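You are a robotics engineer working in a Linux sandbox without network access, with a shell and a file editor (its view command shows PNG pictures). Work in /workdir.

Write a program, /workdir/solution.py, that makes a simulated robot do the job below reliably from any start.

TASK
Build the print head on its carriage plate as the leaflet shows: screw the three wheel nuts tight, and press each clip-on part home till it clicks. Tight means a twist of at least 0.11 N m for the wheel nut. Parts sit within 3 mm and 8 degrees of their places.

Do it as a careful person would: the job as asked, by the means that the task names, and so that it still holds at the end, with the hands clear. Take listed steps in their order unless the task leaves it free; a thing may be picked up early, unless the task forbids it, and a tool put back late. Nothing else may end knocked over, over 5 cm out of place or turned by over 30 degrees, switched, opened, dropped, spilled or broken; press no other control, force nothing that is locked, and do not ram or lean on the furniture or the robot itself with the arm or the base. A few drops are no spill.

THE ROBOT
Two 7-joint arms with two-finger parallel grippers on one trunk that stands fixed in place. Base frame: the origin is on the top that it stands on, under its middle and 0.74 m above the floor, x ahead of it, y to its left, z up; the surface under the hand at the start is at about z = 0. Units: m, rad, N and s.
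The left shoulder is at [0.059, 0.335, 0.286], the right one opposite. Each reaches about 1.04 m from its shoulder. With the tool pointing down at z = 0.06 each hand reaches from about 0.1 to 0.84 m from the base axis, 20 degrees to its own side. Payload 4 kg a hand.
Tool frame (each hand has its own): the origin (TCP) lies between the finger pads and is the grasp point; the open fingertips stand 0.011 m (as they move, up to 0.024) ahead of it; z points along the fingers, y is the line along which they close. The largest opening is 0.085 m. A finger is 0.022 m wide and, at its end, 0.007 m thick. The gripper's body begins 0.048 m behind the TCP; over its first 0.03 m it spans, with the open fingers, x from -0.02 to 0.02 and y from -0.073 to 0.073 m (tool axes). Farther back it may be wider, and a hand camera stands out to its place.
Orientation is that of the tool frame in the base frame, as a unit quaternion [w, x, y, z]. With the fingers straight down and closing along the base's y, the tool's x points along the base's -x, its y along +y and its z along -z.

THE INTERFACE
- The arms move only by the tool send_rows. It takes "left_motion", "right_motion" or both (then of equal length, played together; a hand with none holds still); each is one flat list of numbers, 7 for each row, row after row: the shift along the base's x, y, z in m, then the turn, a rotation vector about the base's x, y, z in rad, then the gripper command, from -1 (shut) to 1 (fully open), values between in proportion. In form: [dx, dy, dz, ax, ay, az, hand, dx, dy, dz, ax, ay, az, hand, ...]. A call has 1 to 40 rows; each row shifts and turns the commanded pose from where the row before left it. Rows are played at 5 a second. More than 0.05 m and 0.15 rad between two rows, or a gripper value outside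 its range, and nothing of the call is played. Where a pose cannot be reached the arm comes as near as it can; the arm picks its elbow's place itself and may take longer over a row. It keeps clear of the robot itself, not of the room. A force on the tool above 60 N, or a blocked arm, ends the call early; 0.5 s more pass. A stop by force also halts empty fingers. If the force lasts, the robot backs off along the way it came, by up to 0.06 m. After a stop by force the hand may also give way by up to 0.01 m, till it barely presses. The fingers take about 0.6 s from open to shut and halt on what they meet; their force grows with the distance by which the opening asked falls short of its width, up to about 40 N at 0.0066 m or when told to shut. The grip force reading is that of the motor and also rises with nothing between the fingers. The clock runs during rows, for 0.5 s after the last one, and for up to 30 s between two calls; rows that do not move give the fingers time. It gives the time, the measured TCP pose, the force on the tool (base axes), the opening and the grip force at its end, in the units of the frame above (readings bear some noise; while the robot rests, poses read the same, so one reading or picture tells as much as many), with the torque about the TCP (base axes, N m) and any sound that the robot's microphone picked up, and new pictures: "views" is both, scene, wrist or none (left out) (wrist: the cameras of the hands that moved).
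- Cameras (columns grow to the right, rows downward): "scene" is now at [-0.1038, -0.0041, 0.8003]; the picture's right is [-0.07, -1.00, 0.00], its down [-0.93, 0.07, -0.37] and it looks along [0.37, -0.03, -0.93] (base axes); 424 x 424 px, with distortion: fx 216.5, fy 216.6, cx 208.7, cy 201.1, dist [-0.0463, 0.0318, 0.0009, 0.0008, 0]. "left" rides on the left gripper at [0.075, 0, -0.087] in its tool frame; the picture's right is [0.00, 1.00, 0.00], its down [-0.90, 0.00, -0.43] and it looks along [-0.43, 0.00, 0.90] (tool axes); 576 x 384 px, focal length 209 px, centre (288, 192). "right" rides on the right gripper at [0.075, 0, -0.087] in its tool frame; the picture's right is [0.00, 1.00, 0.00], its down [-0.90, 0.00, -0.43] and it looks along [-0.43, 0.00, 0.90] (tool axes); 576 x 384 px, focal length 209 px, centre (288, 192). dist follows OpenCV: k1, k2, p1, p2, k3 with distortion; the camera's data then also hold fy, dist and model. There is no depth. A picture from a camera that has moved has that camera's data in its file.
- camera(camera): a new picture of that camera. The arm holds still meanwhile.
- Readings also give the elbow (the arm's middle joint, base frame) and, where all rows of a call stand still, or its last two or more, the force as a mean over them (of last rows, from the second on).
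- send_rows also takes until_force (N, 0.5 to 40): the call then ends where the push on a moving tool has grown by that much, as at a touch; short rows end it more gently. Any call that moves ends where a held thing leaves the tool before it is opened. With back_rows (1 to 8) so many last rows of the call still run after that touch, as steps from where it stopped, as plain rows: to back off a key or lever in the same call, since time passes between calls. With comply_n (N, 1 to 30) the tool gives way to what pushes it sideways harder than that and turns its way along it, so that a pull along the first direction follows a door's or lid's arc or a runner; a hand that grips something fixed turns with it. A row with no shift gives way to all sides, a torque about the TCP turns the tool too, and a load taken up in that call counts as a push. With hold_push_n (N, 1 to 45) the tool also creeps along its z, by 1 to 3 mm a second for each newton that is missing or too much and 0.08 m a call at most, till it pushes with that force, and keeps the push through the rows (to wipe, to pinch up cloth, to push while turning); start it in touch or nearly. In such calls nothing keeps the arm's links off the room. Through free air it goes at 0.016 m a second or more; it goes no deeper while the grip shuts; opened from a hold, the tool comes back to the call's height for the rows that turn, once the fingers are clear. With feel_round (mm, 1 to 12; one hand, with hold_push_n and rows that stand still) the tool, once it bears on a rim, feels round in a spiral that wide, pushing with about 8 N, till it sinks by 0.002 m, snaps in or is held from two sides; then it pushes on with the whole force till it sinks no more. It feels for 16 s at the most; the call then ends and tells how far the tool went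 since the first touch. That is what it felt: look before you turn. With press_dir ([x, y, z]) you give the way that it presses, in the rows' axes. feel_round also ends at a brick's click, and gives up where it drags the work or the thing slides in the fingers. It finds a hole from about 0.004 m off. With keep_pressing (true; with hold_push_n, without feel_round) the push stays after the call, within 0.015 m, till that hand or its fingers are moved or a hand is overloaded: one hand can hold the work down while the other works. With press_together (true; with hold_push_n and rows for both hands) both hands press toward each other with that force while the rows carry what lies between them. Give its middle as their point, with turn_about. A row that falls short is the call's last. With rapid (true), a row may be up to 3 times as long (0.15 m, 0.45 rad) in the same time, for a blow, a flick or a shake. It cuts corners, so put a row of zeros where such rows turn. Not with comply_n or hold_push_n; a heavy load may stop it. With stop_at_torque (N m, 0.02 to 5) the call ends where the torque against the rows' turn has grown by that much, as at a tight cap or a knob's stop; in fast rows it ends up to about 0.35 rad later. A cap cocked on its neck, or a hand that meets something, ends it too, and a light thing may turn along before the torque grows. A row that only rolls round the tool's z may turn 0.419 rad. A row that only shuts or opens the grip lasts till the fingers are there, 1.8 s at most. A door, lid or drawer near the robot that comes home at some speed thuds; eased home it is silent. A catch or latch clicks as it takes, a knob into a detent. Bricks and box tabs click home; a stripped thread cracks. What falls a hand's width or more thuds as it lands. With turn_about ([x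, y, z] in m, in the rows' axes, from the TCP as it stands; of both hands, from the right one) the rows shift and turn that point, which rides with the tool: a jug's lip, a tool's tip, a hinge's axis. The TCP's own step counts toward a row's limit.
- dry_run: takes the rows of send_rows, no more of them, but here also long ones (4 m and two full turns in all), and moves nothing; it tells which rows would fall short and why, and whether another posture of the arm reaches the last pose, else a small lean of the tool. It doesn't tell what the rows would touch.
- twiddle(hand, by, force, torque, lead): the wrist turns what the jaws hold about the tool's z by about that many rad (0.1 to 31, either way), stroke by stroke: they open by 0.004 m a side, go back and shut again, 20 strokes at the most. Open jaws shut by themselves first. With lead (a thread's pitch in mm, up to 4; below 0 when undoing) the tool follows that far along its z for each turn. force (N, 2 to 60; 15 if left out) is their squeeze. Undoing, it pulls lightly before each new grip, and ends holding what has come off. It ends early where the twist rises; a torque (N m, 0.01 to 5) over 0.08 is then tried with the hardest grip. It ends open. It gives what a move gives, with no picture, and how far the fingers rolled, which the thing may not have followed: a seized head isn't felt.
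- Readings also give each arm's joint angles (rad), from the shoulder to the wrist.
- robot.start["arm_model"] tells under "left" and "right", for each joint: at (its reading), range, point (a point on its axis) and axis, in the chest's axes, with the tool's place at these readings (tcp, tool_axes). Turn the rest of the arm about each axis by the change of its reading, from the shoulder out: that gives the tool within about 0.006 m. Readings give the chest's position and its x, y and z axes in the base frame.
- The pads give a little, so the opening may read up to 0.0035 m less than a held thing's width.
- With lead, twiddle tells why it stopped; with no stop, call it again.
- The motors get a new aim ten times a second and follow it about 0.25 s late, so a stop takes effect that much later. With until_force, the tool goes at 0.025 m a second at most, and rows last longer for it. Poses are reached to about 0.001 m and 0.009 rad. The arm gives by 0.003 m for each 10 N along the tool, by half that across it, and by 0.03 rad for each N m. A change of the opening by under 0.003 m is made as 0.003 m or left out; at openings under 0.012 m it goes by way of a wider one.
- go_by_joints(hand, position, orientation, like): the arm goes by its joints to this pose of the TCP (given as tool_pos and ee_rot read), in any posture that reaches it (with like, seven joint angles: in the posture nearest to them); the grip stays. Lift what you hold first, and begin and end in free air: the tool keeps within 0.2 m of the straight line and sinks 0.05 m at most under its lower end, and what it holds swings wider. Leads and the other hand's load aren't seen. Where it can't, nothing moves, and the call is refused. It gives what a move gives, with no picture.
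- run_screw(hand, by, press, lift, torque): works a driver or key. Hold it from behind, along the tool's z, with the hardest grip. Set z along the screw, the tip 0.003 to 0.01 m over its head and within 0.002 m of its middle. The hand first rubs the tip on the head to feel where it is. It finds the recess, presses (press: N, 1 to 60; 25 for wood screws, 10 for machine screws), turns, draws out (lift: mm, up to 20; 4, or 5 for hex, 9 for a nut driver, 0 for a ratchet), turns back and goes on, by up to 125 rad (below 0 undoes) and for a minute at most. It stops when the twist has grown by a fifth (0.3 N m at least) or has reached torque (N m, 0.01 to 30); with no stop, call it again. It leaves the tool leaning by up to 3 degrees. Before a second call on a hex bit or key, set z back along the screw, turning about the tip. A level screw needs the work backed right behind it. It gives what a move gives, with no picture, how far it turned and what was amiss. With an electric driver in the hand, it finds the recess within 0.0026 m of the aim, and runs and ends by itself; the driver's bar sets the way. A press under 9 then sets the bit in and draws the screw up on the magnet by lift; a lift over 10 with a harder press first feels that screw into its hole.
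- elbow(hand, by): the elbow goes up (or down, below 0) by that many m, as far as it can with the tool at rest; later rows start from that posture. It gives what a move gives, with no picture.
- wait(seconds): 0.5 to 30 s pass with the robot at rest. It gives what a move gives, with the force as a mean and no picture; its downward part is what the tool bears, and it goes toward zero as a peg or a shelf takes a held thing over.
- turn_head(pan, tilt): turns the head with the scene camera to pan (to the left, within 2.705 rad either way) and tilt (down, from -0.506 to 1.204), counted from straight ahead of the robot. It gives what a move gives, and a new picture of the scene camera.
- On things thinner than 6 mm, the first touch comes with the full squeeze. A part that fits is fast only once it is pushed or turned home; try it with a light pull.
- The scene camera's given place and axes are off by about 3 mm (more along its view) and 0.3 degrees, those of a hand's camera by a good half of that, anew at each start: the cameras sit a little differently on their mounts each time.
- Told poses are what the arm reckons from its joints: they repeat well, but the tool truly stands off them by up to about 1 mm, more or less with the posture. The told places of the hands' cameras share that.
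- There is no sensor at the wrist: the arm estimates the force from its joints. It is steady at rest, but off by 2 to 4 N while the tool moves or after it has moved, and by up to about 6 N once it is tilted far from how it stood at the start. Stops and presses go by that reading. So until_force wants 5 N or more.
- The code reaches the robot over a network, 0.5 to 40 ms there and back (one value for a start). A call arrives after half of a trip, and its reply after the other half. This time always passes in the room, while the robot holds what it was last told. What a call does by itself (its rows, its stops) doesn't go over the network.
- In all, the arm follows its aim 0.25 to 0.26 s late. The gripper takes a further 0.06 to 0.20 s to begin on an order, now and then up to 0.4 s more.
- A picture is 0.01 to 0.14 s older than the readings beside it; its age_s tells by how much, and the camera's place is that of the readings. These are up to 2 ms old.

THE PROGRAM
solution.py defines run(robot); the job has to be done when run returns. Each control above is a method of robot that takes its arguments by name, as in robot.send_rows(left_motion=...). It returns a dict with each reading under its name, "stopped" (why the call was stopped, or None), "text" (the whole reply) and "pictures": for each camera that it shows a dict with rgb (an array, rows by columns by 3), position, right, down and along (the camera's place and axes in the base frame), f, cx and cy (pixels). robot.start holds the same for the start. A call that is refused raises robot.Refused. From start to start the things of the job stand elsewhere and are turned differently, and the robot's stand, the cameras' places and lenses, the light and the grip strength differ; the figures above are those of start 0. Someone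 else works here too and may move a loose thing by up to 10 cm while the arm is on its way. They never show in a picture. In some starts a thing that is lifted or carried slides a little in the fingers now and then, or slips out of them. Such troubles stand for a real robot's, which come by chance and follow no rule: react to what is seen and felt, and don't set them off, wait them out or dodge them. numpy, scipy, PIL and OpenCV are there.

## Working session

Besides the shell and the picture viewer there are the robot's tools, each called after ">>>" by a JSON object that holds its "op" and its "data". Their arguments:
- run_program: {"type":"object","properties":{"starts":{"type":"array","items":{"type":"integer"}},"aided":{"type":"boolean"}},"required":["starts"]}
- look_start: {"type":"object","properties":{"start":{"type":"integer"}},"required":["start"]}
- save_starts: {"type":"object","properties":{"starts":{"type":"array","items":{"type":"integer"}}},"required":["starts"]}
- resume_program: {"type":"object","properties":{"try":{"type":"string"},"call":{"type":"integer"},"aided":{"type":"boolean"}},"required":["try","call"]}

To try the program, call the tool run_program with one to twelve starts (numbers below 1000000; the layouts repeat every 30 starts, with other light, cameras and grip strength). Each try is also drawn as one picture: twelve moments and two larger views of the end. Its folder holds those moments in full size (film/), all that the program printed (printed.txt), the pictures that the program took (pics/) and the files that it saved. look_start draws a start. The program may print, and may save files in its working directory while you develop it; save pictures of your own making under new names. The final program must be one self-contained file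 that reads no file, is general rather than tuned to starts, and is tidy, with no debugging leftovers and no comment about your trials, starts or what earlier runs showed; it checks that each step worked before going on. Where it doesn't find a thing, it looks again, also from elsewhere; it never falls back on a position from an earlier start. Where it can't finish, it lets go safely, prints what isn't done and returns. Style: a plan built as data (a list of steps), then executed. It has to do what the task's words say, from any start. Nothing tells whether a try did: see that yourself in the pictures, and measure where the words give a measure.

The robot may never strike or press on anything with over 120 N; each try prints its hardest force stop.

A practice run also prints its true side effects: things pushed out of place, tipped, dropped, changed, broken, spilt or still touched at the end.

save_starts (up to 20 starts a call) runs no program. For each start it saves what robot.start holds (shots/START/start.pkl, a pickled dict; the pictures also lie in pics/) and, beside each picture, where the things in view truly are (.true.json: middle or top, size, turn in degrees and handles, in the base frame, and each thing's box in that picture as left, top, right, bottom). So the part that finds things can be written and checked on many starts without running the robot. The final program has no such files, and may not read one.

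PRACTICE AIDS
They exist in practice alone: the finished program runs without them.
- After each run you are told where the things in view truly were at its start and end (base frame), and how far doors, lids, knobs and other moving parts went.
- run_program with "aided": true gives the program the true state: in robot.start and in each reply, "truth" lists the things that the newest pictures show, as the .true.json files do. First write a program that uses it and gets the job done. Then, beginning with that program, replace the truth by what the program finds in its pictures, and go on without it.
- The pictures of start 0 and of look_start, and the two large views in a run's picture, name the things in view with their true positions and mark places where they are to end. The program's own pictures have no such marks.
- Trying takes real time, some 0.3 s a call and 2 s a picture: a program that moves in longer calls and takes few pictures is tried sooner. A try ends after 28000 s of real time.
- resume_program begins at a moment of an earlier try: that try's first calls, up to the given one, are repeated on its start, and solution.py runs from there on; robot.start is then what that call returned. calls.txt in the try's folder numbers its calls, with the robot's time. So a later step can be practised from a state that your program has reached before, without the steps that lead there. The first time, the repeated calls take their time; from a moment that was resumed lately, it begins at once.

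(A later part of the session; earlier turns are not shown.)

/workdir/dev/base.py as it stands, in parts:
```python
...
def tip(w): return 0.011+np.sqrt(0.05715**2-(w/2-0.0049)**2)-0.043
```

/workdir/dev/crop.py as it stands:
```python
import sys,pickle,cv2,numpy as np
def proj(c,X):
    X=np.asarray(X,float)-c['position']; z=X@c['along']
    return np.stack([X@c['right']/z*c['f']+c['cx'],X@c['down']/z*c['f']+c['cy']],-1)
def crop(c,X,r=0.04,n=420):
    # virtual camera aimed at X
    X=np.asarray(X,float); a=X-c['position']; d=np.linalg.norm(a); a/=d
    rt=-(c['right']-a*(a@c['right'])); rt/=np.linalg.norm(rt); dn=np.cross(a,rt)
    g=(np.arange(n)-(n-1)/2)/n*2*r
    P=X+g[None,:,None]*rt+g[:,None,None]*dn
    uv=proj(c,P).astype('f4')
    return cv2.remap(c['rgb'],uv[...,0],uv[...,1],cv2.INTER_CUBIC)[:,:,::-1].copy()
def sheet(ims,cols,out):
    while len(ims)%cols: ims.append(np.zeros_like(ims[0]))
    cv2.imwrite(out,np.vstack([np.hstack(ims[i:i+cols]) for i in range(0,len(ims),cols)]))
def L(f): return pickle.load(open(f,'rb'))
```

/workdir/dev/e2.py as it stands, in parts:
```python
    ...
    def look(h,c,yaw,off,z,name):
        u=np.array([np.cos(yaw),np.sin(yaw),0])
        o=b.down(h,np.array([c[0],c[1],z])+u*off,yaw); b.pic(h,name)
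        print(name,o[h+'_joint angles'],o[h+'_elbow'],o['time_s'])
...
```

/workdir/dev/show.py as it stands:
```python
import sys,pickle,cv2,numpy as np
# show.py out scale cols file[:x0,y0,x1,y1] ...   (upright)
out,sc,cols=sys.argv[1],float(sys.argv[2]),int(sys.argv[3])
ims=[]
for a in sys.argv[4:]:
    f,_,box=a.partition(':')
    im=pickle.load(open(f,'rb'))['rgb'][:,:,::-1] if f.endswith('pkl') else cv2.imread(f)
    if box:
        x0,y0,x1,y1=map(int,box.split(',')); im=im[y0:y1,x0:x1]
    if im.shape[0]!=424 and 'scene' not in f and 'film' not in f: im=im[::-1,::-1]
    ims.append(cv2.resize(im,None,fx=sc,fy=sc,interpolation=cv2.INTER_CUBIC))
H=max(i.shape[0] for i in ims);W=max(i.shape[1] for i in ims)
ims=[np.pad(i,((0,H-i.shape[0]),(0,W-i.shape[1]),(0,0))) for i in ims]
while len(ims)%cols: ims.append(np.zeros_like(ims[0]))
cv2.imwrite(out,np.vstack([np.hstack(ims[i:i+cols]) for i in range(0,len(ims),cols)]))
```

View /workdir/v.png

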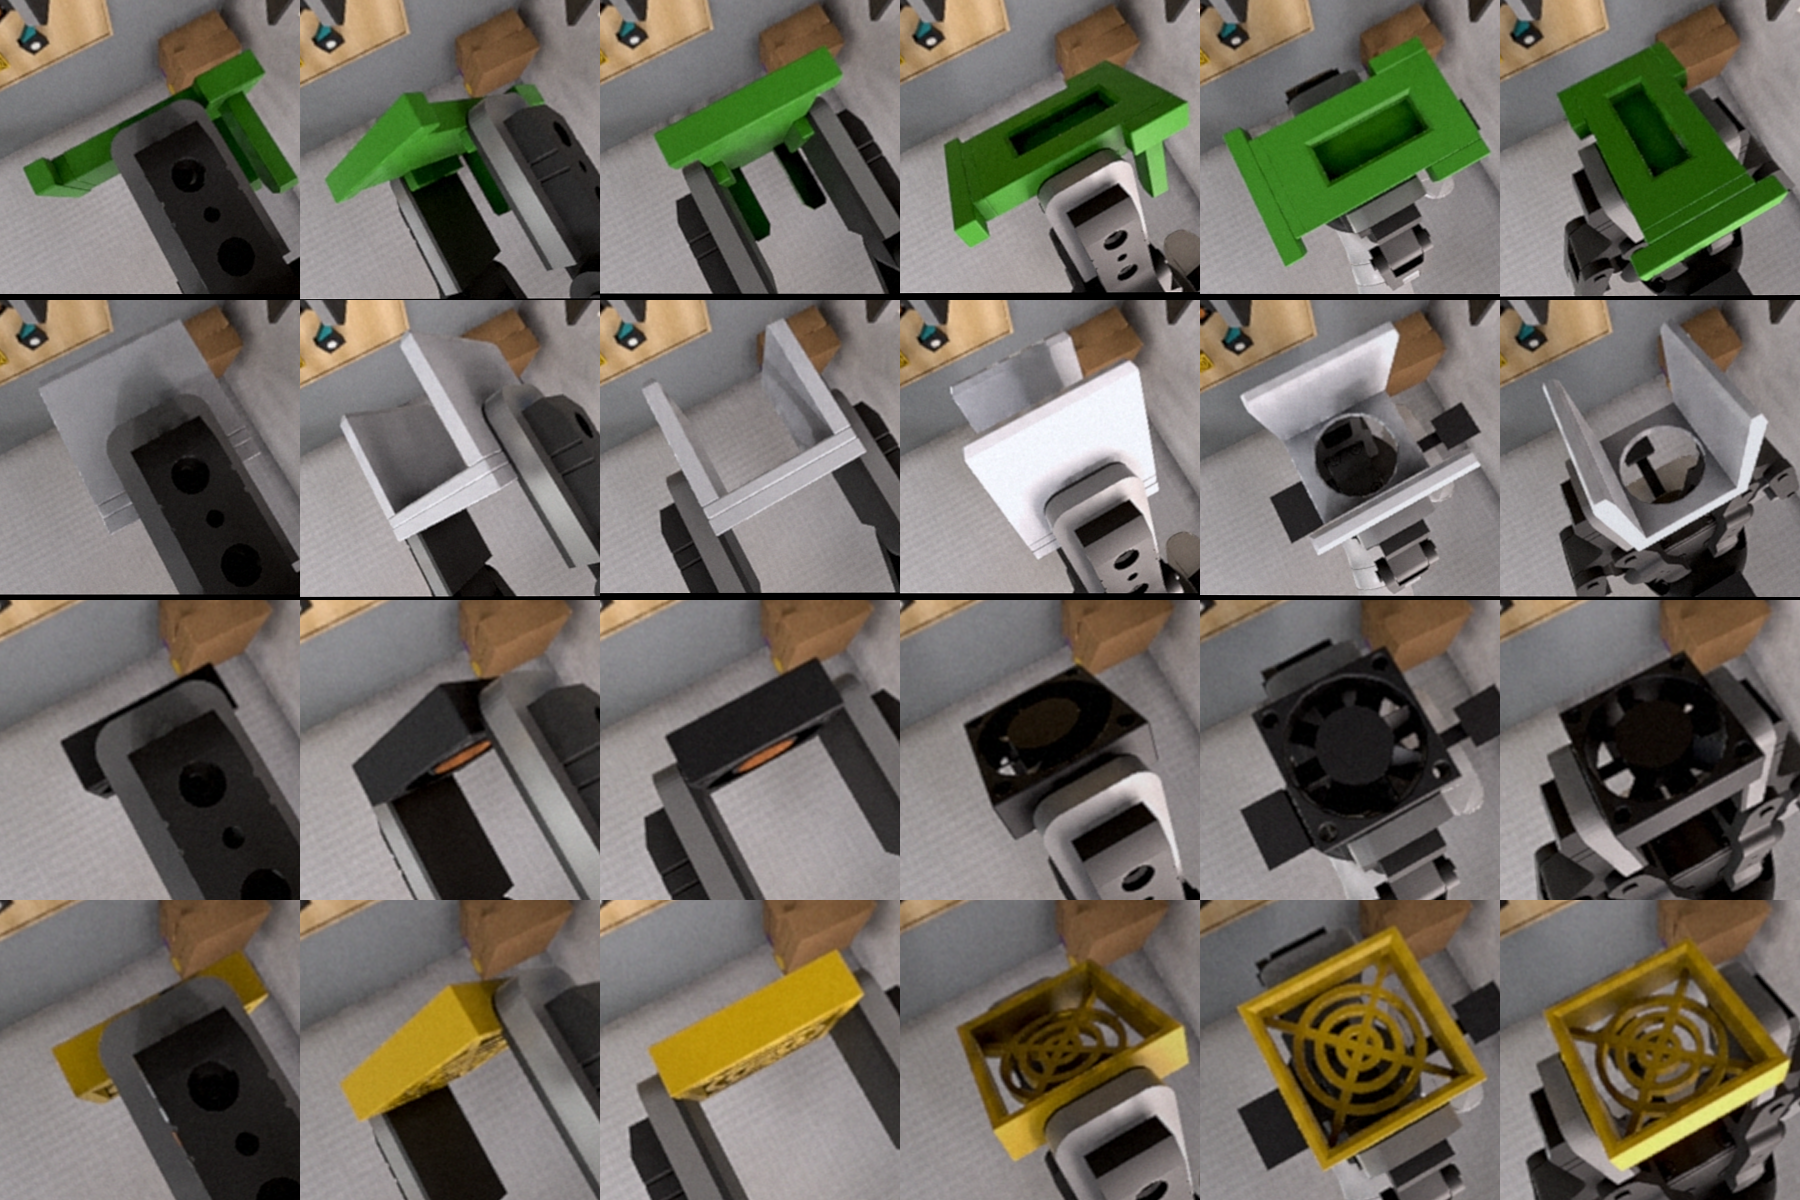

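View /workdir/v4.png

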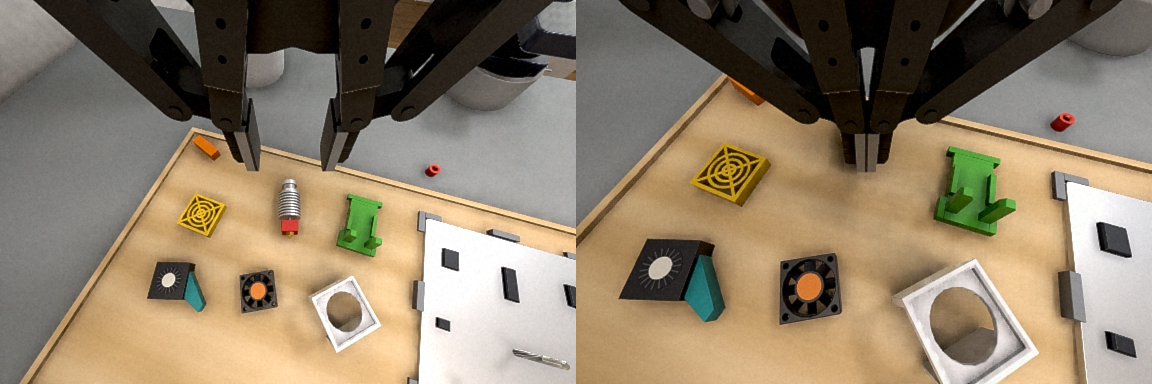

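View /workdir/v2.png

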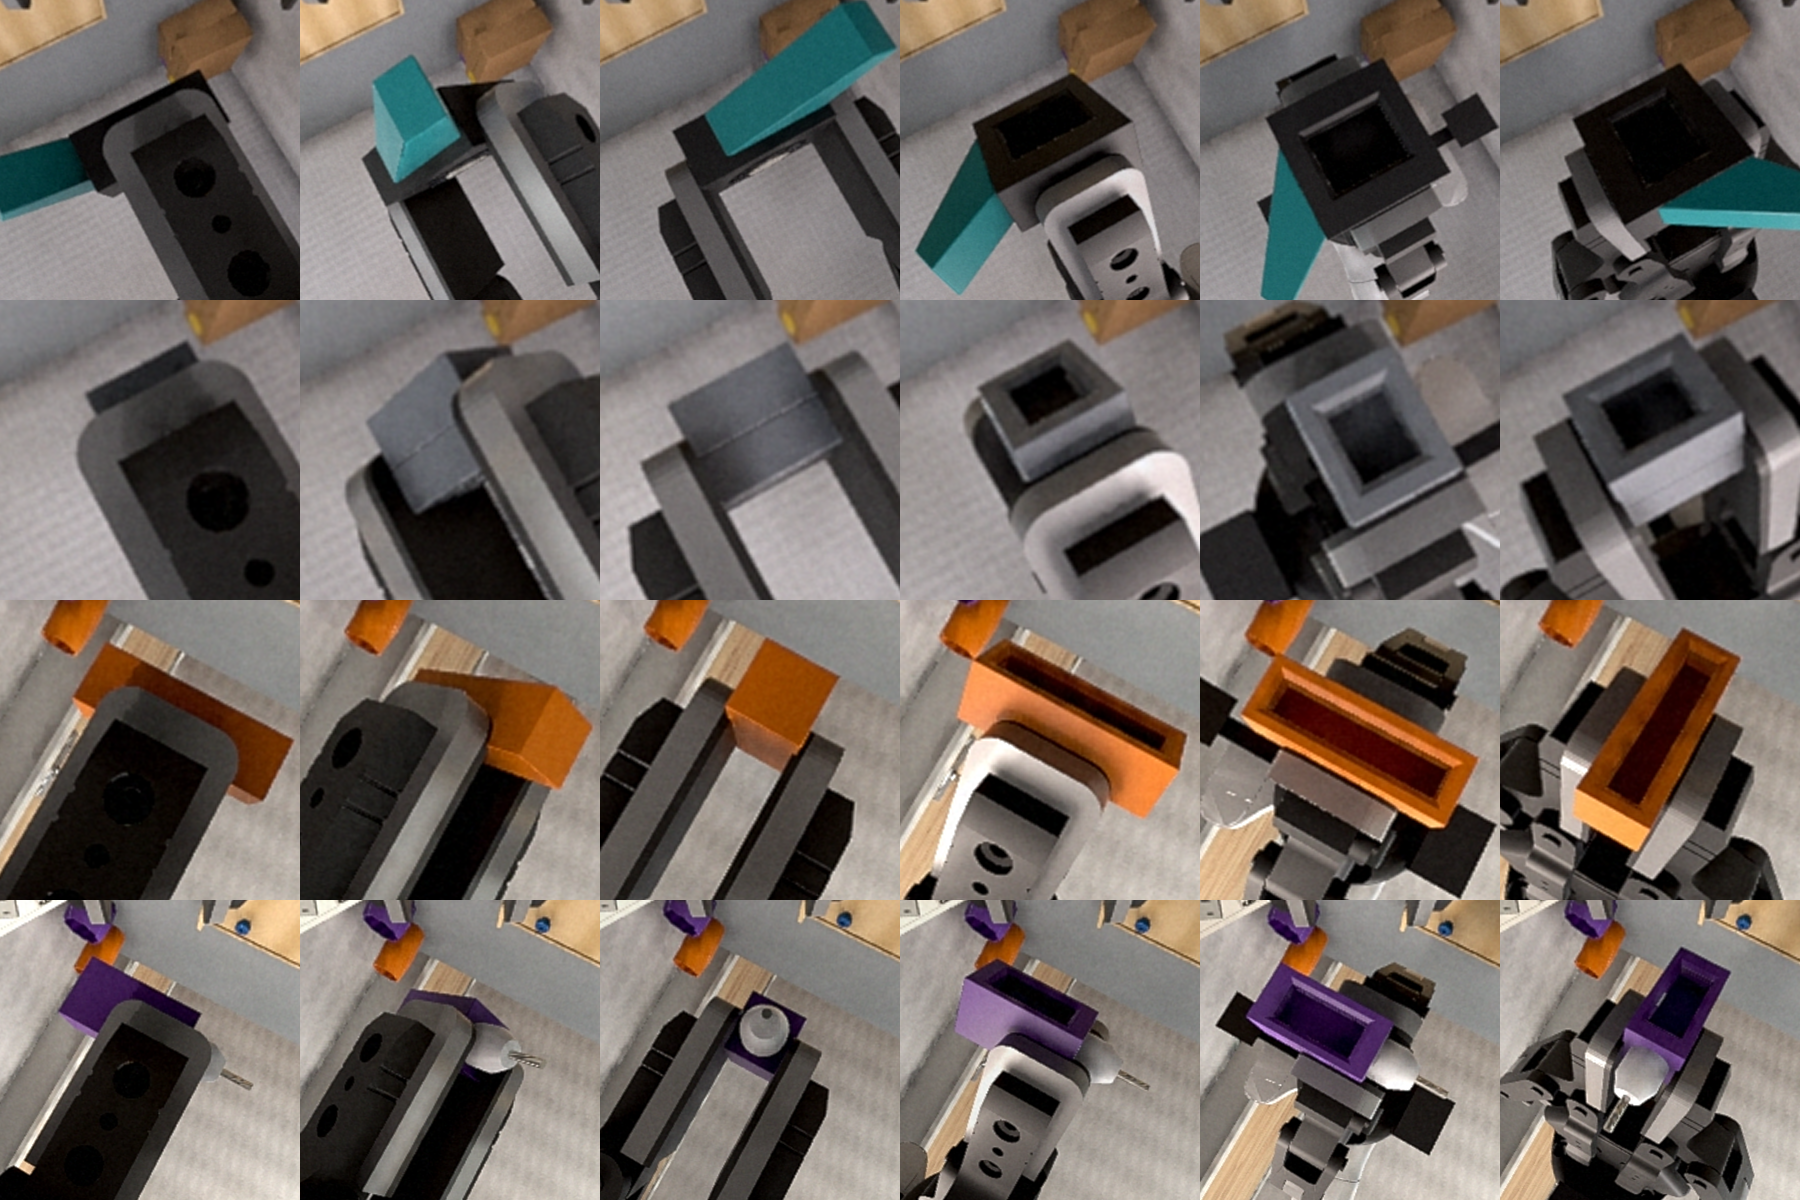

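View /workdir/v3.png

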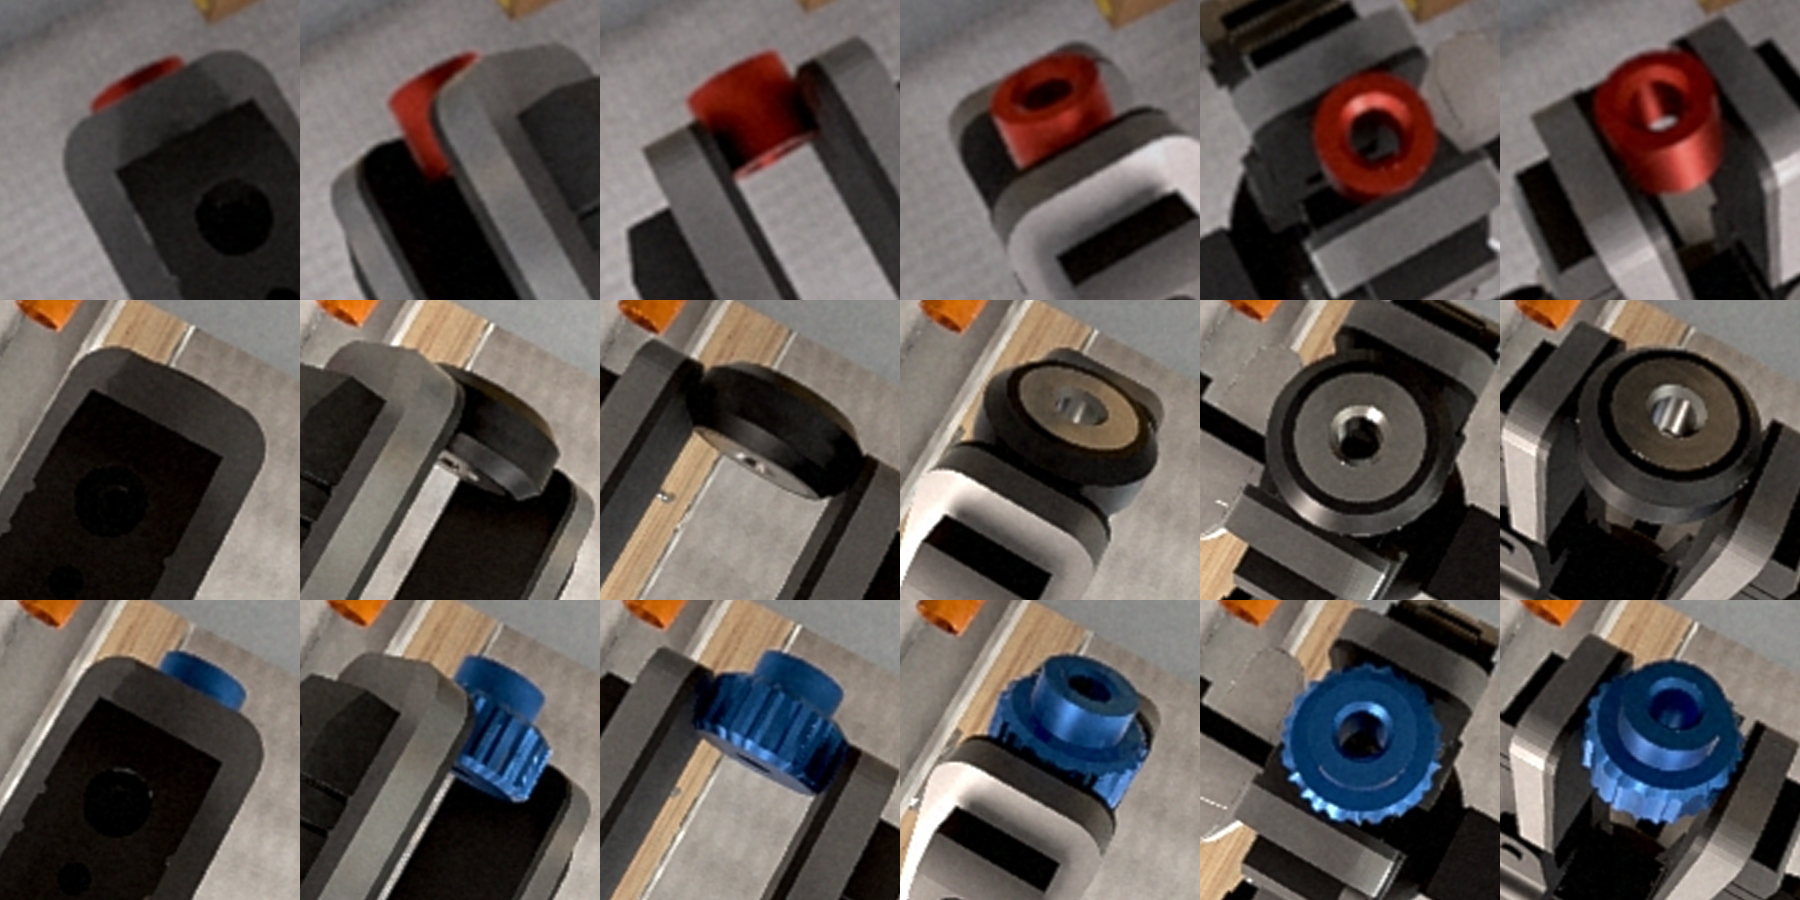

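```bash
cd /workdir
cat > dev/ortho.py <<'E'
import sys;sys.path.insert(0,'dev')
from crop import *
def ortho(c,cen,z,hw,hh,res,yaw=-90):
    a=np.radians(yaw); ex=np.array([np.cos(a),np.sin(a),0]); ey=np.array([-np.sin(a),np.cos(a),0])
    X,Y=np.meshgrid(np.arange(-hw,hw,res),np.arange(hh,-hh,-res))
    P=np.array([cen[0],cen[1],z])+X[...,None]*ex+Y[...,None]*ey
    uv=proj(c,P).astype('f4'); im=cv2.remap(c['rgb'],uv[...,0],uv[...,1],cv2.INTER_CUBIC)[:,:,::-1].copy()
    for k in range(-20,21):
        x=int(round((k*0.01+hw)/res)); y=int(round((hh-k*0.01)/res))
        if 0<=x<im.shape[1]: cv2.line(im,(x,0),(x,8),(255,0,0)); cv2.putText(im,str(k*10),(x-8,20),0,0.35,(255,0,0))
        if 0<=y<im.shape[0]: cv2.line(im,(0,y),(8,y),(255,0,0)); cv2.putText(im,str(k*10),(10,y+4),0,0.35,(255,0,0))
    return im
E
python3 -c "
import sys;sys.path.insert(0,'dev')
from ortho import *
R='runs/006_start22/'
sheet([ortho(L(R+f'plateR{k}.pkl'),(0.33,0),0.015,0.1,0.1,0.00025) for k in (1,5)],2,'v.png')"
```

```text
(no output)
```

View /workdir/v.png

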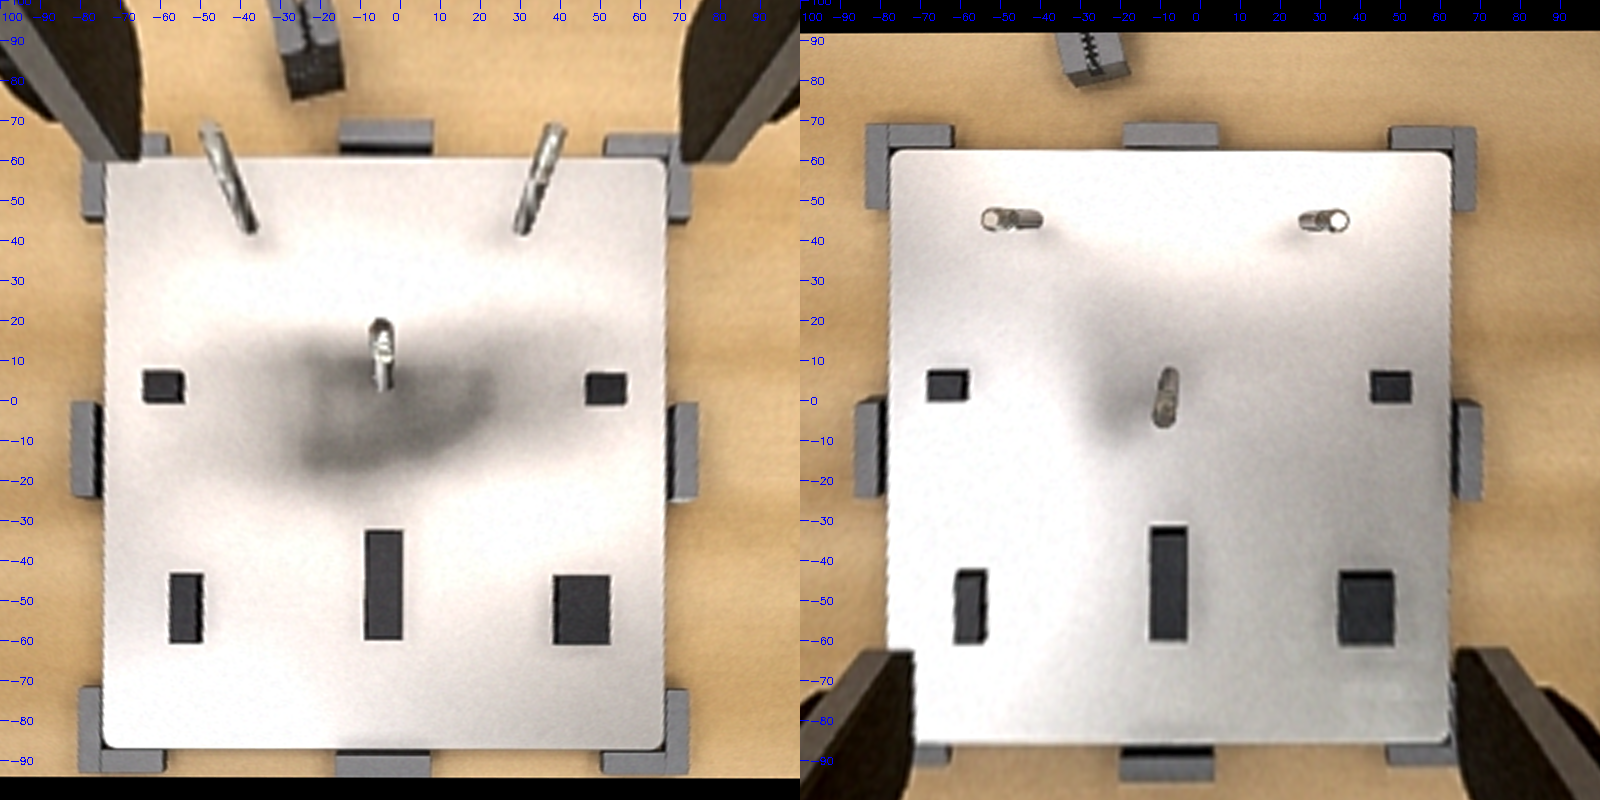

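```bash
cd /workdir; mkdir -p src; cat > src/a_geom.py <<'E'
"""Builds the print head on its carriage plate, in the order of the leaflet.

Lengths of shapes are given in mm, everything else in m and rad. A part's own frame is the one it has
on the finished plate: x to the right, y towards the wheels, z up, the origin under its middle.
"""
from collections import namedtuple
from dataclasses import dataclass, field

import cv2
import numpy as np
from scipy.spatial import ConvexHull
from scipy.spatial.transform import Rotation

MM = 0.001
UP = np.array([0.0, 0.0, 1.0])


# ---------------------------------------------------------------- poses (4 x 4 matrices)

def turn(vector):
    return Rotation.from_rotvec(vector).as_matrix()


def turn_of(matrix):
    return Rotation.from_matrix(matrix[:3, :3]).as_rotvec()


def pose(place=(0, 0, 0), rotation=np.eye(3)):
    result = np.eye(4)
    result[:3, :3], result[:3, 3] = rotation, place
    return result


def spin(x=0.0, y=0.0, z=0.0):
    return pose(rotation=turn([x, y, z]))


def shift(x=0.0, y=0.0, z=0.0):
    return pose((x, y, z))


def inverse(frame):
    return pose(-frame[:3, :3].T @ frame[:3, 3], frame[:3, :3].T)


def apply(frame, points):
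    return np.asarray(points) @ frame[:3, :3].T + frame[:3, 3]


def twisted(frame, twist):
    """The frame after a small shift and turn, both in its own axes."""
    return frame @ pose(twist[:3], turn(twist[3:]))


def twist_between(first, second):
    step = inverse(first) @ second
    return np.r_[step[:3, 3], turn_of(step)]


def norm(vector):
    return np.linalg.norm(vector, axis=-1)


def unit(vector):
    return vector / (norm(vector)[..., None] + 1e-12)


def wrap(angle):
    return (angle + np.pi) % (2 * np.pi) - np.pi


# ---------------------------------------------------------------- shapes made of convex pieces

Piece = namedtuple("Piece", "corners paint")
Mark = namedtuple("Mark", "line normal")


def box(x0, x1, y0, y1, z0, z1, paint):
    return Piece(MM * np.array([(x, y, z) for x in (x0, x1) for y in (y0, y1) for z in (z0, z1)]), paint)


def prism(outline, z0, z1, paint):
    return Piece(MM * np.array([(x, y, z) for x, y in outline for z in (z0, z1)]), paint)


def circle(radius, z, at=(0, 0)):
    angles = np.linspace(0, 2 * np.pi, 25)
    return np.c_[at[0] + 1.005 * radius * np.cos(angles), at[1] + 1.005 * radius * np.sin(angles), np.full(25, z)]


def lathe(profile, paint, at=(0, 0)):
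    """A round piece about z, from (radius, z) pairs."""
    return Piece(MM * np.vstack([circle(radius, z, at)[:-1] for radius, z in profile]), paint)


def lathe_y(profile, height, paint):
    """A round piece about a line along y, from (radius, y) pairs."""
    return Piece(lathe(profile, paint).corners[:, [0, 2, 1]] + MM * height * UP, paint)


def ring(radius, z, facing=1, at=(0, 0)):
    return Mark(MM * circle(radius, z, at), facing * UP)


def frame_mark(x, y, z, facing=1):
    return Mark(MM * np.array([(-x, -y, z), (x, -y, z), (x, y, z), (-x, y, z), (-x, -y, z)]), facing * UP)


class Solid:
    """Convex pieces that can hide things and be bumped into."""

    def __init__(self, pieces):
        self.pieces = pieces
        self.hulls = [ConvexHull(piece.corners) for piece in pieces]
        faces = [hull.equations[np.unique(hull.equations.round(5) + 0.0, axis=0, return_index=True)[1]]
                 for hull in self.hulls]
        self.planes = np.vstack(faces)
        self.firsts = np.cumsum([0] + [len(face) for face in faces[:-1]])
        self.corners = np.vstack([piece.corners for piece in pieces])
        self.middle = (self.corners.min(0) + self.corners.max(0)) / 2
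        self.radius = norm(self.corners - self.middle).max()

    def gaps(self, points):
        """Distance of each point from each piece, below zero inside it."""
        return np.maximum.reduceat(points @ self.planes[:, :3].T + self.planes[:, 3], self.firsts, axis=1)

    def hides(self, points, eye, grown=-0.12 * MM):
        """Which points have a piece between them and the eye."""
        height = points @ self.planes[:, :3].T + self.planes[:, 3] - grown
        slope = (eye - points) @ self.planes[:, :3].T
        crossing = -height / np.where(np.abs(slope) < 1e-12, 1e-12, slope)
        enter = np.maximum.reduceat(np.where(slope <= -1e-12, crossing, 0), self.firsts, axis=1)
        leave = np.minimum.reduceat(np.where(slope > -1e-12, crossing, 1), self.firsts, axis=1)
        return (np.maximum(enter, 0) < np.minimum(leave, 1)).any(1)


class Shape(Solid):
    """A solid with sample points on its edges and faces, to lay over pictures."""

    def __init__(self, pieces, marks=(), spacing=1.3 * MM):
        super().__init__(pieces)
        self.paints = np.array([piece.paint for piece in pieces])
        edges = [edge for index in range(len(pieces)) for edge in self._edges_of(index)]
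        edges += [(a, b, mark.normal, mark.normal, -1) for mark in marks for a, b in zip(mark.line, mark.line[1:])]
        rows = []
        for a, b, left, right, index in edges:
            count = max(1, round(norm(b - a) / spacing))
            rows += [np.r_[a + (b - a) * (k + 0.5) / count, unit(b - a), left, right, index, norm(b - a) / count]
                     for k in range(count)]
        rows = np.array(rows)
        owner = rows[:, 12].astype(int)
        alike = (self.paints[None] == self.paints[owner][:, None]) & (np.arange(len(pieces)) != owner[:, None])
        buried = (self.gaps(rows[:, :3]) < np.where(alike, 0.05 * MM, -0.1 * MM)).any(1) & (owner >= 0)
        rows, self.owner = rows[~buried], owner[~buried]
        self.points, self.along, self.left, self.right = (rows[:, k:k + 3] for k in (0, 3, 6, 9))
        self.length = rows[:, 13]
        self.rounded = ((self.left * self.right).sum(1) > 0.94) & (self.owner >= 0)
        self.skin, self.skin_normal, self.skin_owner = self._skin(1.7 * spacing)

    def _edges_of(self, index):
        hull = self.hulls[index]
        for face, (corners, neighbours) in enumerate(zip(hull.simplices, hull.neighbors)):
            for opposite, other in enumerate(neighbours):
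                left, right = hull.equations[face, :3], hull.equations[other, :3]
                if other > face and left @ right < 0.9995:
                    a, b = hull.points[np.delete(corners, opposite)]
                    yield a, b, left, right, index

    def _skin(self, spacing):
        """Points spread evenly over the outer faces, with their normals and pieces."""
        triangles = np.vstack([hull.points[hull.simplices] for hull in self.hulls])
        normals = np.vstack([hull.equations[:, :3] for hull in self.hulls])
        owners = np.concatenate([np.full(len(hull.simplices), k) for k, hull in enumerate(self.hulls)])
        sides = triangles[:, 1:] - triangles[:, :1]
        total = np.cumsum(norm(np.cross(sides[:, 0], sides[:, 1])) / 2)
        chosen = np.searchsorted(total, np.arange(spacing ** 2 / 2, total[-1], spacing ** 2))
        weights = np.arange(len(chosen))[:, None] * np.array([0.75488, 0.56984]) % 1
        weights = np.where(weights.sum(1, keepdims=True) > 1, 1 - weights, weights)
        points = triangles[chosen, 0] + np.einsum("nk,nkd->nd", weights, sides[chosen])
        outside = self.gaps(points + 0.1 * MM * normals[chosen]).min(1) > 0
        return points[outside], normals[chosen][outside], owners[chosen][outside]

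E
cat > dev/vis0.py <<'E'
exec(open('/workdir/src/a_geom.py').read())
import pickle
MOUNT=pose((0.075,0,-0.087),np.array([[0,1,0],[-0.9026,0,-0.4305],[-0.4305,0,0.9026]]).T)
def fingertip(w): return np.sqrt(0.05715**2-(w/2-0.0049)**2)-0.032
def gripper(w):
    t=fingertip(w)/MM; h=w/2/MM
    P=[box(-40,40,-45,45,-140,-55,'g')]
    for s in(1,-1):
        P+=[box(-11,11,s*h,s*(h+7),t-38,t,'g'),box(-8,8,s*(h+7),s*(h+14),t-40,t-6,'g'),
            Piece(MM*np.array([(x,s*y,z) for x in(-20,20) for y,z in((h,t-40),(h+30,t-42),(h+30,t-52),(62,-65),(5,-60))]),'g')]
    return Solid(P)
class View:
    def __init__(s,d,hand,mount=None):
        s.cam0=pose(d['position'],Rotation.from_matrix(np.array([d['right'],d['down'],d['along']]).T).as_matrix())
        s.f=d['f']; s.c=np.array([d['cx'],d['cy']]); s.rgb=d['rgb']; s.img=cv2.GaussianBlur(d['rgb'].astype('f4'),(0,0),0.6)
        s.tool=s.cam0@inverse(MOUNT); s.tool[:3,3]=d['read'][hand+'_tool_pos']; s.grip=gripper(d['read'][hand+'_grip_width']); s.mount=MOUNT if mount is None else mount; s.d=d
        s.extra=np.eye(4)
    @property
    def cam(s): return s.tool@s.mount@s.extra
    def proj(s,X):
        Y=apply(inverse(s.cam),X); return Y[...,:2]/Y[...,2:]*s.f+s.c
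    def samp(s,uv,img=None):
        uv=uv.astype('f4'); return cv2.remap(s.img if img is None else img,uv[...,0],uv[...,1],cv2.INTER_LINEAR,borderMode=cv2.BORDER_REPLICATE)
def visible(v,sh,T,occ=()):
    eye=apply(inverse(T),v.cam[:3,3]); to=unit(eye-sh.points)
    a,b=(sh.left*to).sum(1),(sh.right*to).sum(1)
    idx=np.flatnonzero(np.where(sh.rounded,(a>0)!=(b>0),np.maximum(a,b)>0.05))
    X=apply(T,sh.points[idx]); uv=v.proj(X); ok=(uv>4).all(1)&(uv<[571,379]).all(1)&(apply(inverse(v.cam),X)[:,2]>0.02)
    idx=idx[ok]; idx=idx[~sh.hides(sh.points[idx],eye)]
    for so,To in [(v.grip,v.tool)]+list(occ):
        M=inverse(To); idx=idx[~so.hides(apply(M@T,sh.points[idx]),apply(M,v.cam[:3,3]),0.0008)]
    return idx
def measure(v,sh,T,rng,occ=()):
    idx=visible(v,sh,T,occ); X=apply(T,sh.points[idx]); uv=v.proj(X)
    t=unit(v.proj(X+1e-4*sh.along[idx]@T[:3,:3].T)-uv); n=t[:,::-1]*[1,-1]
    s=np.arange(-rng-1,rng+1.01,0.5)
    P=uv[:,None]+s[None,:,None]*n[:,None]
    pr=(v.samp(P)+v.samp(P+0.8*t[:,None])+v.samp(P-0.8*t[:,None]))/3
    g=norm(pr[:,2:]-pr[:,:-2]); s=s[1:-1]
    pk=(g[:,1:-1]>=g[:,:-2])&(g[:,1:-1]>g[:,2:])
    sc=np.minimum(g[:,1:-1],40+0.2*g[:,1:-1])*pk*np.exp(-0.5*(s[1:-1]/(0.8*rng))**2)
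    k=sc.argmax(1)+1; r=np.arange(len(k)); a,b,c=g[r,k-1],g[r,k],g[r,k+1]
    off=s[k]+0.5*np.clip(0.5*(a-c)/np.minimum(a-2*b+c,-1e-6),-0.5,0.5)
    w=np.clip((b-5)/20,0,1)*(sc.max(1)>0)*np.minimum(sh.length[idx]/0.0013,1.5)
    return idx,uv+off[:,None]*n,n,w
def LV(f,hand,mount=None): return View(pickle.load(open(f,'rb')),hand,mount)
def overlay(v,sh,T,r=None,n=420,occ=()):
    c=apply(T,sh.middle); r=r or sh.radius*1.15; u=v.proj(c); h=r/apply(inverse(v.cam),c)[2]*v.f*1.1
    sc=n/(2*h); A=np.array([[-sc,0,n/2+u[0]*sc],[0,-sc,n/2+u[1]*sc]])
    im=cv2.warpAffine(v.rgb,A,(n,n),flags=cv2.INTER_CUBIC)[:,:,::-1].copy()
    for p in v.proj(apply(T,sh.points[visible(v,sh,T,occ)]))@A[:,:2].T+A[:,2]: cv2.circle(im,(int(p[0]*16),int(p[1]*16)),18,(255,0,255),-1,cv2.LINE_AA,4)
    return im
def sheet(ims,cols,out):
    ims=list(ims)
    while len(ims)%cols: ims.append(np.zeros_like(ims[0]))
    cv2.imwrite(out,np.vstack([np.hstack(ims[i:i+cols]) for i in range(0,len(ims),cols)]))
E
cat > dev/fitplate.py <<'E'
exec(open('/workdir/dev/vis0.py').read())
from scipy.optimize import least_squares
R='runs/006_start22/'
V=[LV(R+f'plateR{k}.pkl','right') for k in range(14)]+[LV(R+f'plateL{k}.pkl','left') for k in range(5)]
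H=[0]*14+[1]*5
D=dict(w=70,l=74,bh=4,sx=33,sy=57,cy=17,sh=31,sr=2.5,bx=54,by=15.5,bw=4.5,bl=3.5,px=-49,py=-38,pw=3.5,pl=8,qx=49,qy=-38,qw=6.5,ql=8,my=-32,mw=4.5,ml=13)
def mk(D):
    g=type('o',(),D)
    b=lambda x,y,w,l: box(x-w,x+w,y-l,y+l,0,g.bh,'dark')
    st=lambda x,y: lathe([(g.sr,0),(g.sr,g.sh)],'m',(x,y))
    marks=[Mark(MM*np.array(l),UP) for l in ([(-g.w,-55,0),(-g.w,-15,0)],[(-g.w,15,0),(-g.w,55,0)],[(g.w,-55,0),(g.w,-15,0)],[(g.w,15,0),(g.w,55,0)],[(-52,g.l,0),(-15,g.l,0)],[(15,g.l,0),(52,g.l,0)],[(-52,-g.l,0),(-15,-g.l,0)],[(15,-g.l,0),(52,-g.l,0)])]
    return [b(-g.bx,g.by,g.bw,g.bl),b(g.bx,g.by,g.bw,g.bl),b(g.px,g.py,g.pw,g.pl),b(g.qx,g.qy,g.qw,g.ql),b(0,g.my,g.mw,g.ml),st(-g.sx,g.sy),st(g.sx,g.sy),st(0,g.cy)],marks
exec(open('dev/dimfit.py').read())
T=shift(0.318,0.006,0.015)@spin(z=-np.pi/2)
mounts=[MOUNT.copy(),MOUNT.copy()]
D,T,mounts=dimfit(V,H,mk,D,T,mounts,free_mount=True,ranges=[8,6,4,3,2,2,1.5,1.5],per_view=False,zsig=1e-5)
pickle.dump(mounts,open('dev/mounts22.pkl','wb'))
D,T,mounts=dimfit(V,H,mk,D,T,mounts,free_mount=True,ranges=[1.5,1.5],per_view=True,zsig=1e-5)
sh=Shape(*mk(D)); sheet([overlay(V[k],sh,T,0.075,800) for k in (1,10)],2,'v.png')
E
cat > dev/dimfit.py <<'E'
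def bary(sh,mkres):
    # sample -> (corner a, corner b, t) so that samples follow changed dimensions
    C=allc(mkres); out=[]
    offs=np.cumsum([0]+[len(p.corners) for p in mkres[0]]); nm=offs[-1]
    for X,t,o in zip(sh.points,sh.along,sh.owner):
        ids=np.arange(offs[o],offs[o+1]) if o>=0 else np.arange(nm,len(C))
        d=C[ids]-X; s=d@t; on=norm(d-s[:,None]*t)<1e-7
        a=ids[np.where(on&(s<0),s,-9).argmax()]; b=ids[np.where(on&(s>0),s,9).argmin()]
        out.append((a,b,(X-C[a])@t/((C[b]-C[a])@t)))
    o=np.array(out); return o[:,0].astype(int),o[:,1].astype(int),o[:,2:]
def allc(m): return np.vstack([p.corners for p in m[0]]+[k.line for k in m[1]])
def dimfit(V,H,mk,D,T,mounts,free_mount=False,ranges=(4,3,2,1.5),per_view=False,zsig=1e-5,fixed=(),vs=0.0004,quiet=False,dsig=1.5):
    keys=[k for k in D if k not in fixed]; D=dict(D); D0=dict(D); T0=T.copy(); nk=len(keys)
    for it,rng in enumerate(ranges):
        for v,h in zip(V,H): v.mount=mounts[h]
        m=mk(D); sh=Shape(*m); a,b,t=bary(sh,m); M=[measure(v,sh,T,rng) for v in V]
        ex=[v.extra for v in V]
        def un(x):
            d=dict(D); d.update({k:D[k]+x[i] for i,k in enumerate(keys)})
            T1=twisted(T,x[nk:nk+6]*1e-3); mo=[twisted(mounts[h],x[nk+6+6*h:nk+12+6*h]*1e-3) for h in(0,1)]
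            return d,T1,mo
        def res(x):
            d,T1,mo=un(x); C=allc(mk(d)); P=C[a]*(1-t)+C[b]*t; out=[]; pri=[]
            for j,(v,h,(idx,uv,n,w)) in enumerate(zip(V,H,M)):
                v.mount=mo[h]
                if per_view:
                    v.extra=twisted(ex[j],np.r_[x[nk+18+3*j:nk+21+3*j]*1e-3,0,0,0]); pri.append(v.extra[:3,3]/vs*0.3)
                out.append(((v.proj(apply(T1,P[idx]))-uv)*n).sum(1)*np.sqrt(w))
            r=np.concatenate(out); s=max(0.3,rng/5); res.r=out
            r=np.sign(r)*s*np.sqrt(np.log1p((r/s)**2))
            tw=twist_between(T0,T1)
            pri+=[np.array([d[k]-D0[k] for k in keys])/(dsig if it>=len(ranges)//4 else 0.05),[tw[2]/zsig,tw[3]/1e-5,tw[4]/1e-5]]
            for h in(0,1): pri.append(twist_between(MOUNT,mo[h])/np.r_[[0.003]*3,[0.005]*3] if free_mount else x[nk+6+6*h:nk+12+6*h]*1e3)
            return np.r_[r,np.concatenate(pri)]
        x=least_squares(res,np.zeros(nk+18+(3*len(V) if per_view else 0)),max_nfev=6,x_scale='jac').x; res(x)
        D,T,mounts=un(x)
    r=np.concatenate(res.r); print('med|r|',np.median(abs(r[r!=0])).round(3),len(r),'T',T[:3,3].round(4),np.degrees(np.arctan2(T[1,0],T[0,0])).round(2))
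    print({k:round(float(v),2) for k,v in D.items()})
    if free_mount:
        for h in(0,1): print('mount',(twist_between(MOUNT,mounts[h])*1e3).round(2))
    if per_view and not quiet: print(np.array([(v.cam[:3,:3]@v.extra[:3,3])*1e3 for v in V]).round(2).T)
    return D,T,mounts
E
time python3 dev/fitplate.py
```

```text
med|r| 0.248 13424 T [0.3181 0.0053 0.015 ] -90.05
{'w': 70.65, 'l': 74.73, 'bh': 1.19, 'sx': 34.64, 'sy': 57.39, 'cy': 17.92, 'sh': 31.45, 'sr': 2.38, 'bx': 55.5, 'by': 15.88, 'bw': 5.0, 'bl': 3.87, 'px': -49.49, 'py': -39.68, 'pw': 3.96, 'pl': 8.9, 'qx': 49.57, 'qy': -39.58, 'qw': 6.98, 'ql': 8.88, 'my': -33.68, 'mw': 4.9, 'ml': 13.84}
mount [ 1.1   0.03 -0.77 -2.17  4.59 -1.91]
mount [ 1.93  1.15 -2.75 -4.27  6.48 -0.18]
med|r| 0.17 13443 T [0.3181 0.0054 0.015 ] -90.07
{'w': 70.77, 'l': 74.78, 'bh': 1.22, 'sx': 34.66, 'sy': 57.39, 'cy': 17.87, 'sh': 31.9, 'sr': 2.38, 'bx': 55.58, 'by': 15.85, 'bw': 5.0, 'bl': 3.87, 'px': -49.56, 'py': -39.68, 'pw': 3.97, 'pl': 8.88, 'qx': 49.64, 'qy': -39.64, 'qw': 6.99, 'ql': 8.87, 'my': -33.71, 'mw': 4.89, 'ml': 13.85}
mount [ 1.2   0.08 -0.92 -2.47  3.53 -1.66]
mount [ 2.33  1.17 -2.85 -4.17  2.76 -0.59]
[[-0.03  0.07  0.08  0.17  0.14  0.07  0.    0.02 -1.01  0.71  0.72 -0.65
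  -0.6   0.85 -0.14 -0.24 -0.23  0.01 -0.24]
 [ 0.16  0.14  0.09  0.1   0.1  -0.02 -0.12 -0.18 -0.01  0.06 -0.02 -0.22
   0.02 -0.07  0.38  0.1  -0.02 -0.42 -0.29]
 [-0.09  0.27  0.07 -0.05 -0.14  0.14 -0.06  0.08 -0.09  0.23  0.13 -0.14
   0.27 -0.06  0.41  0.11  0.04  0.04  0.03]]
real	0m11.149s
user	0m19.593s
sys	0m0.308s
```

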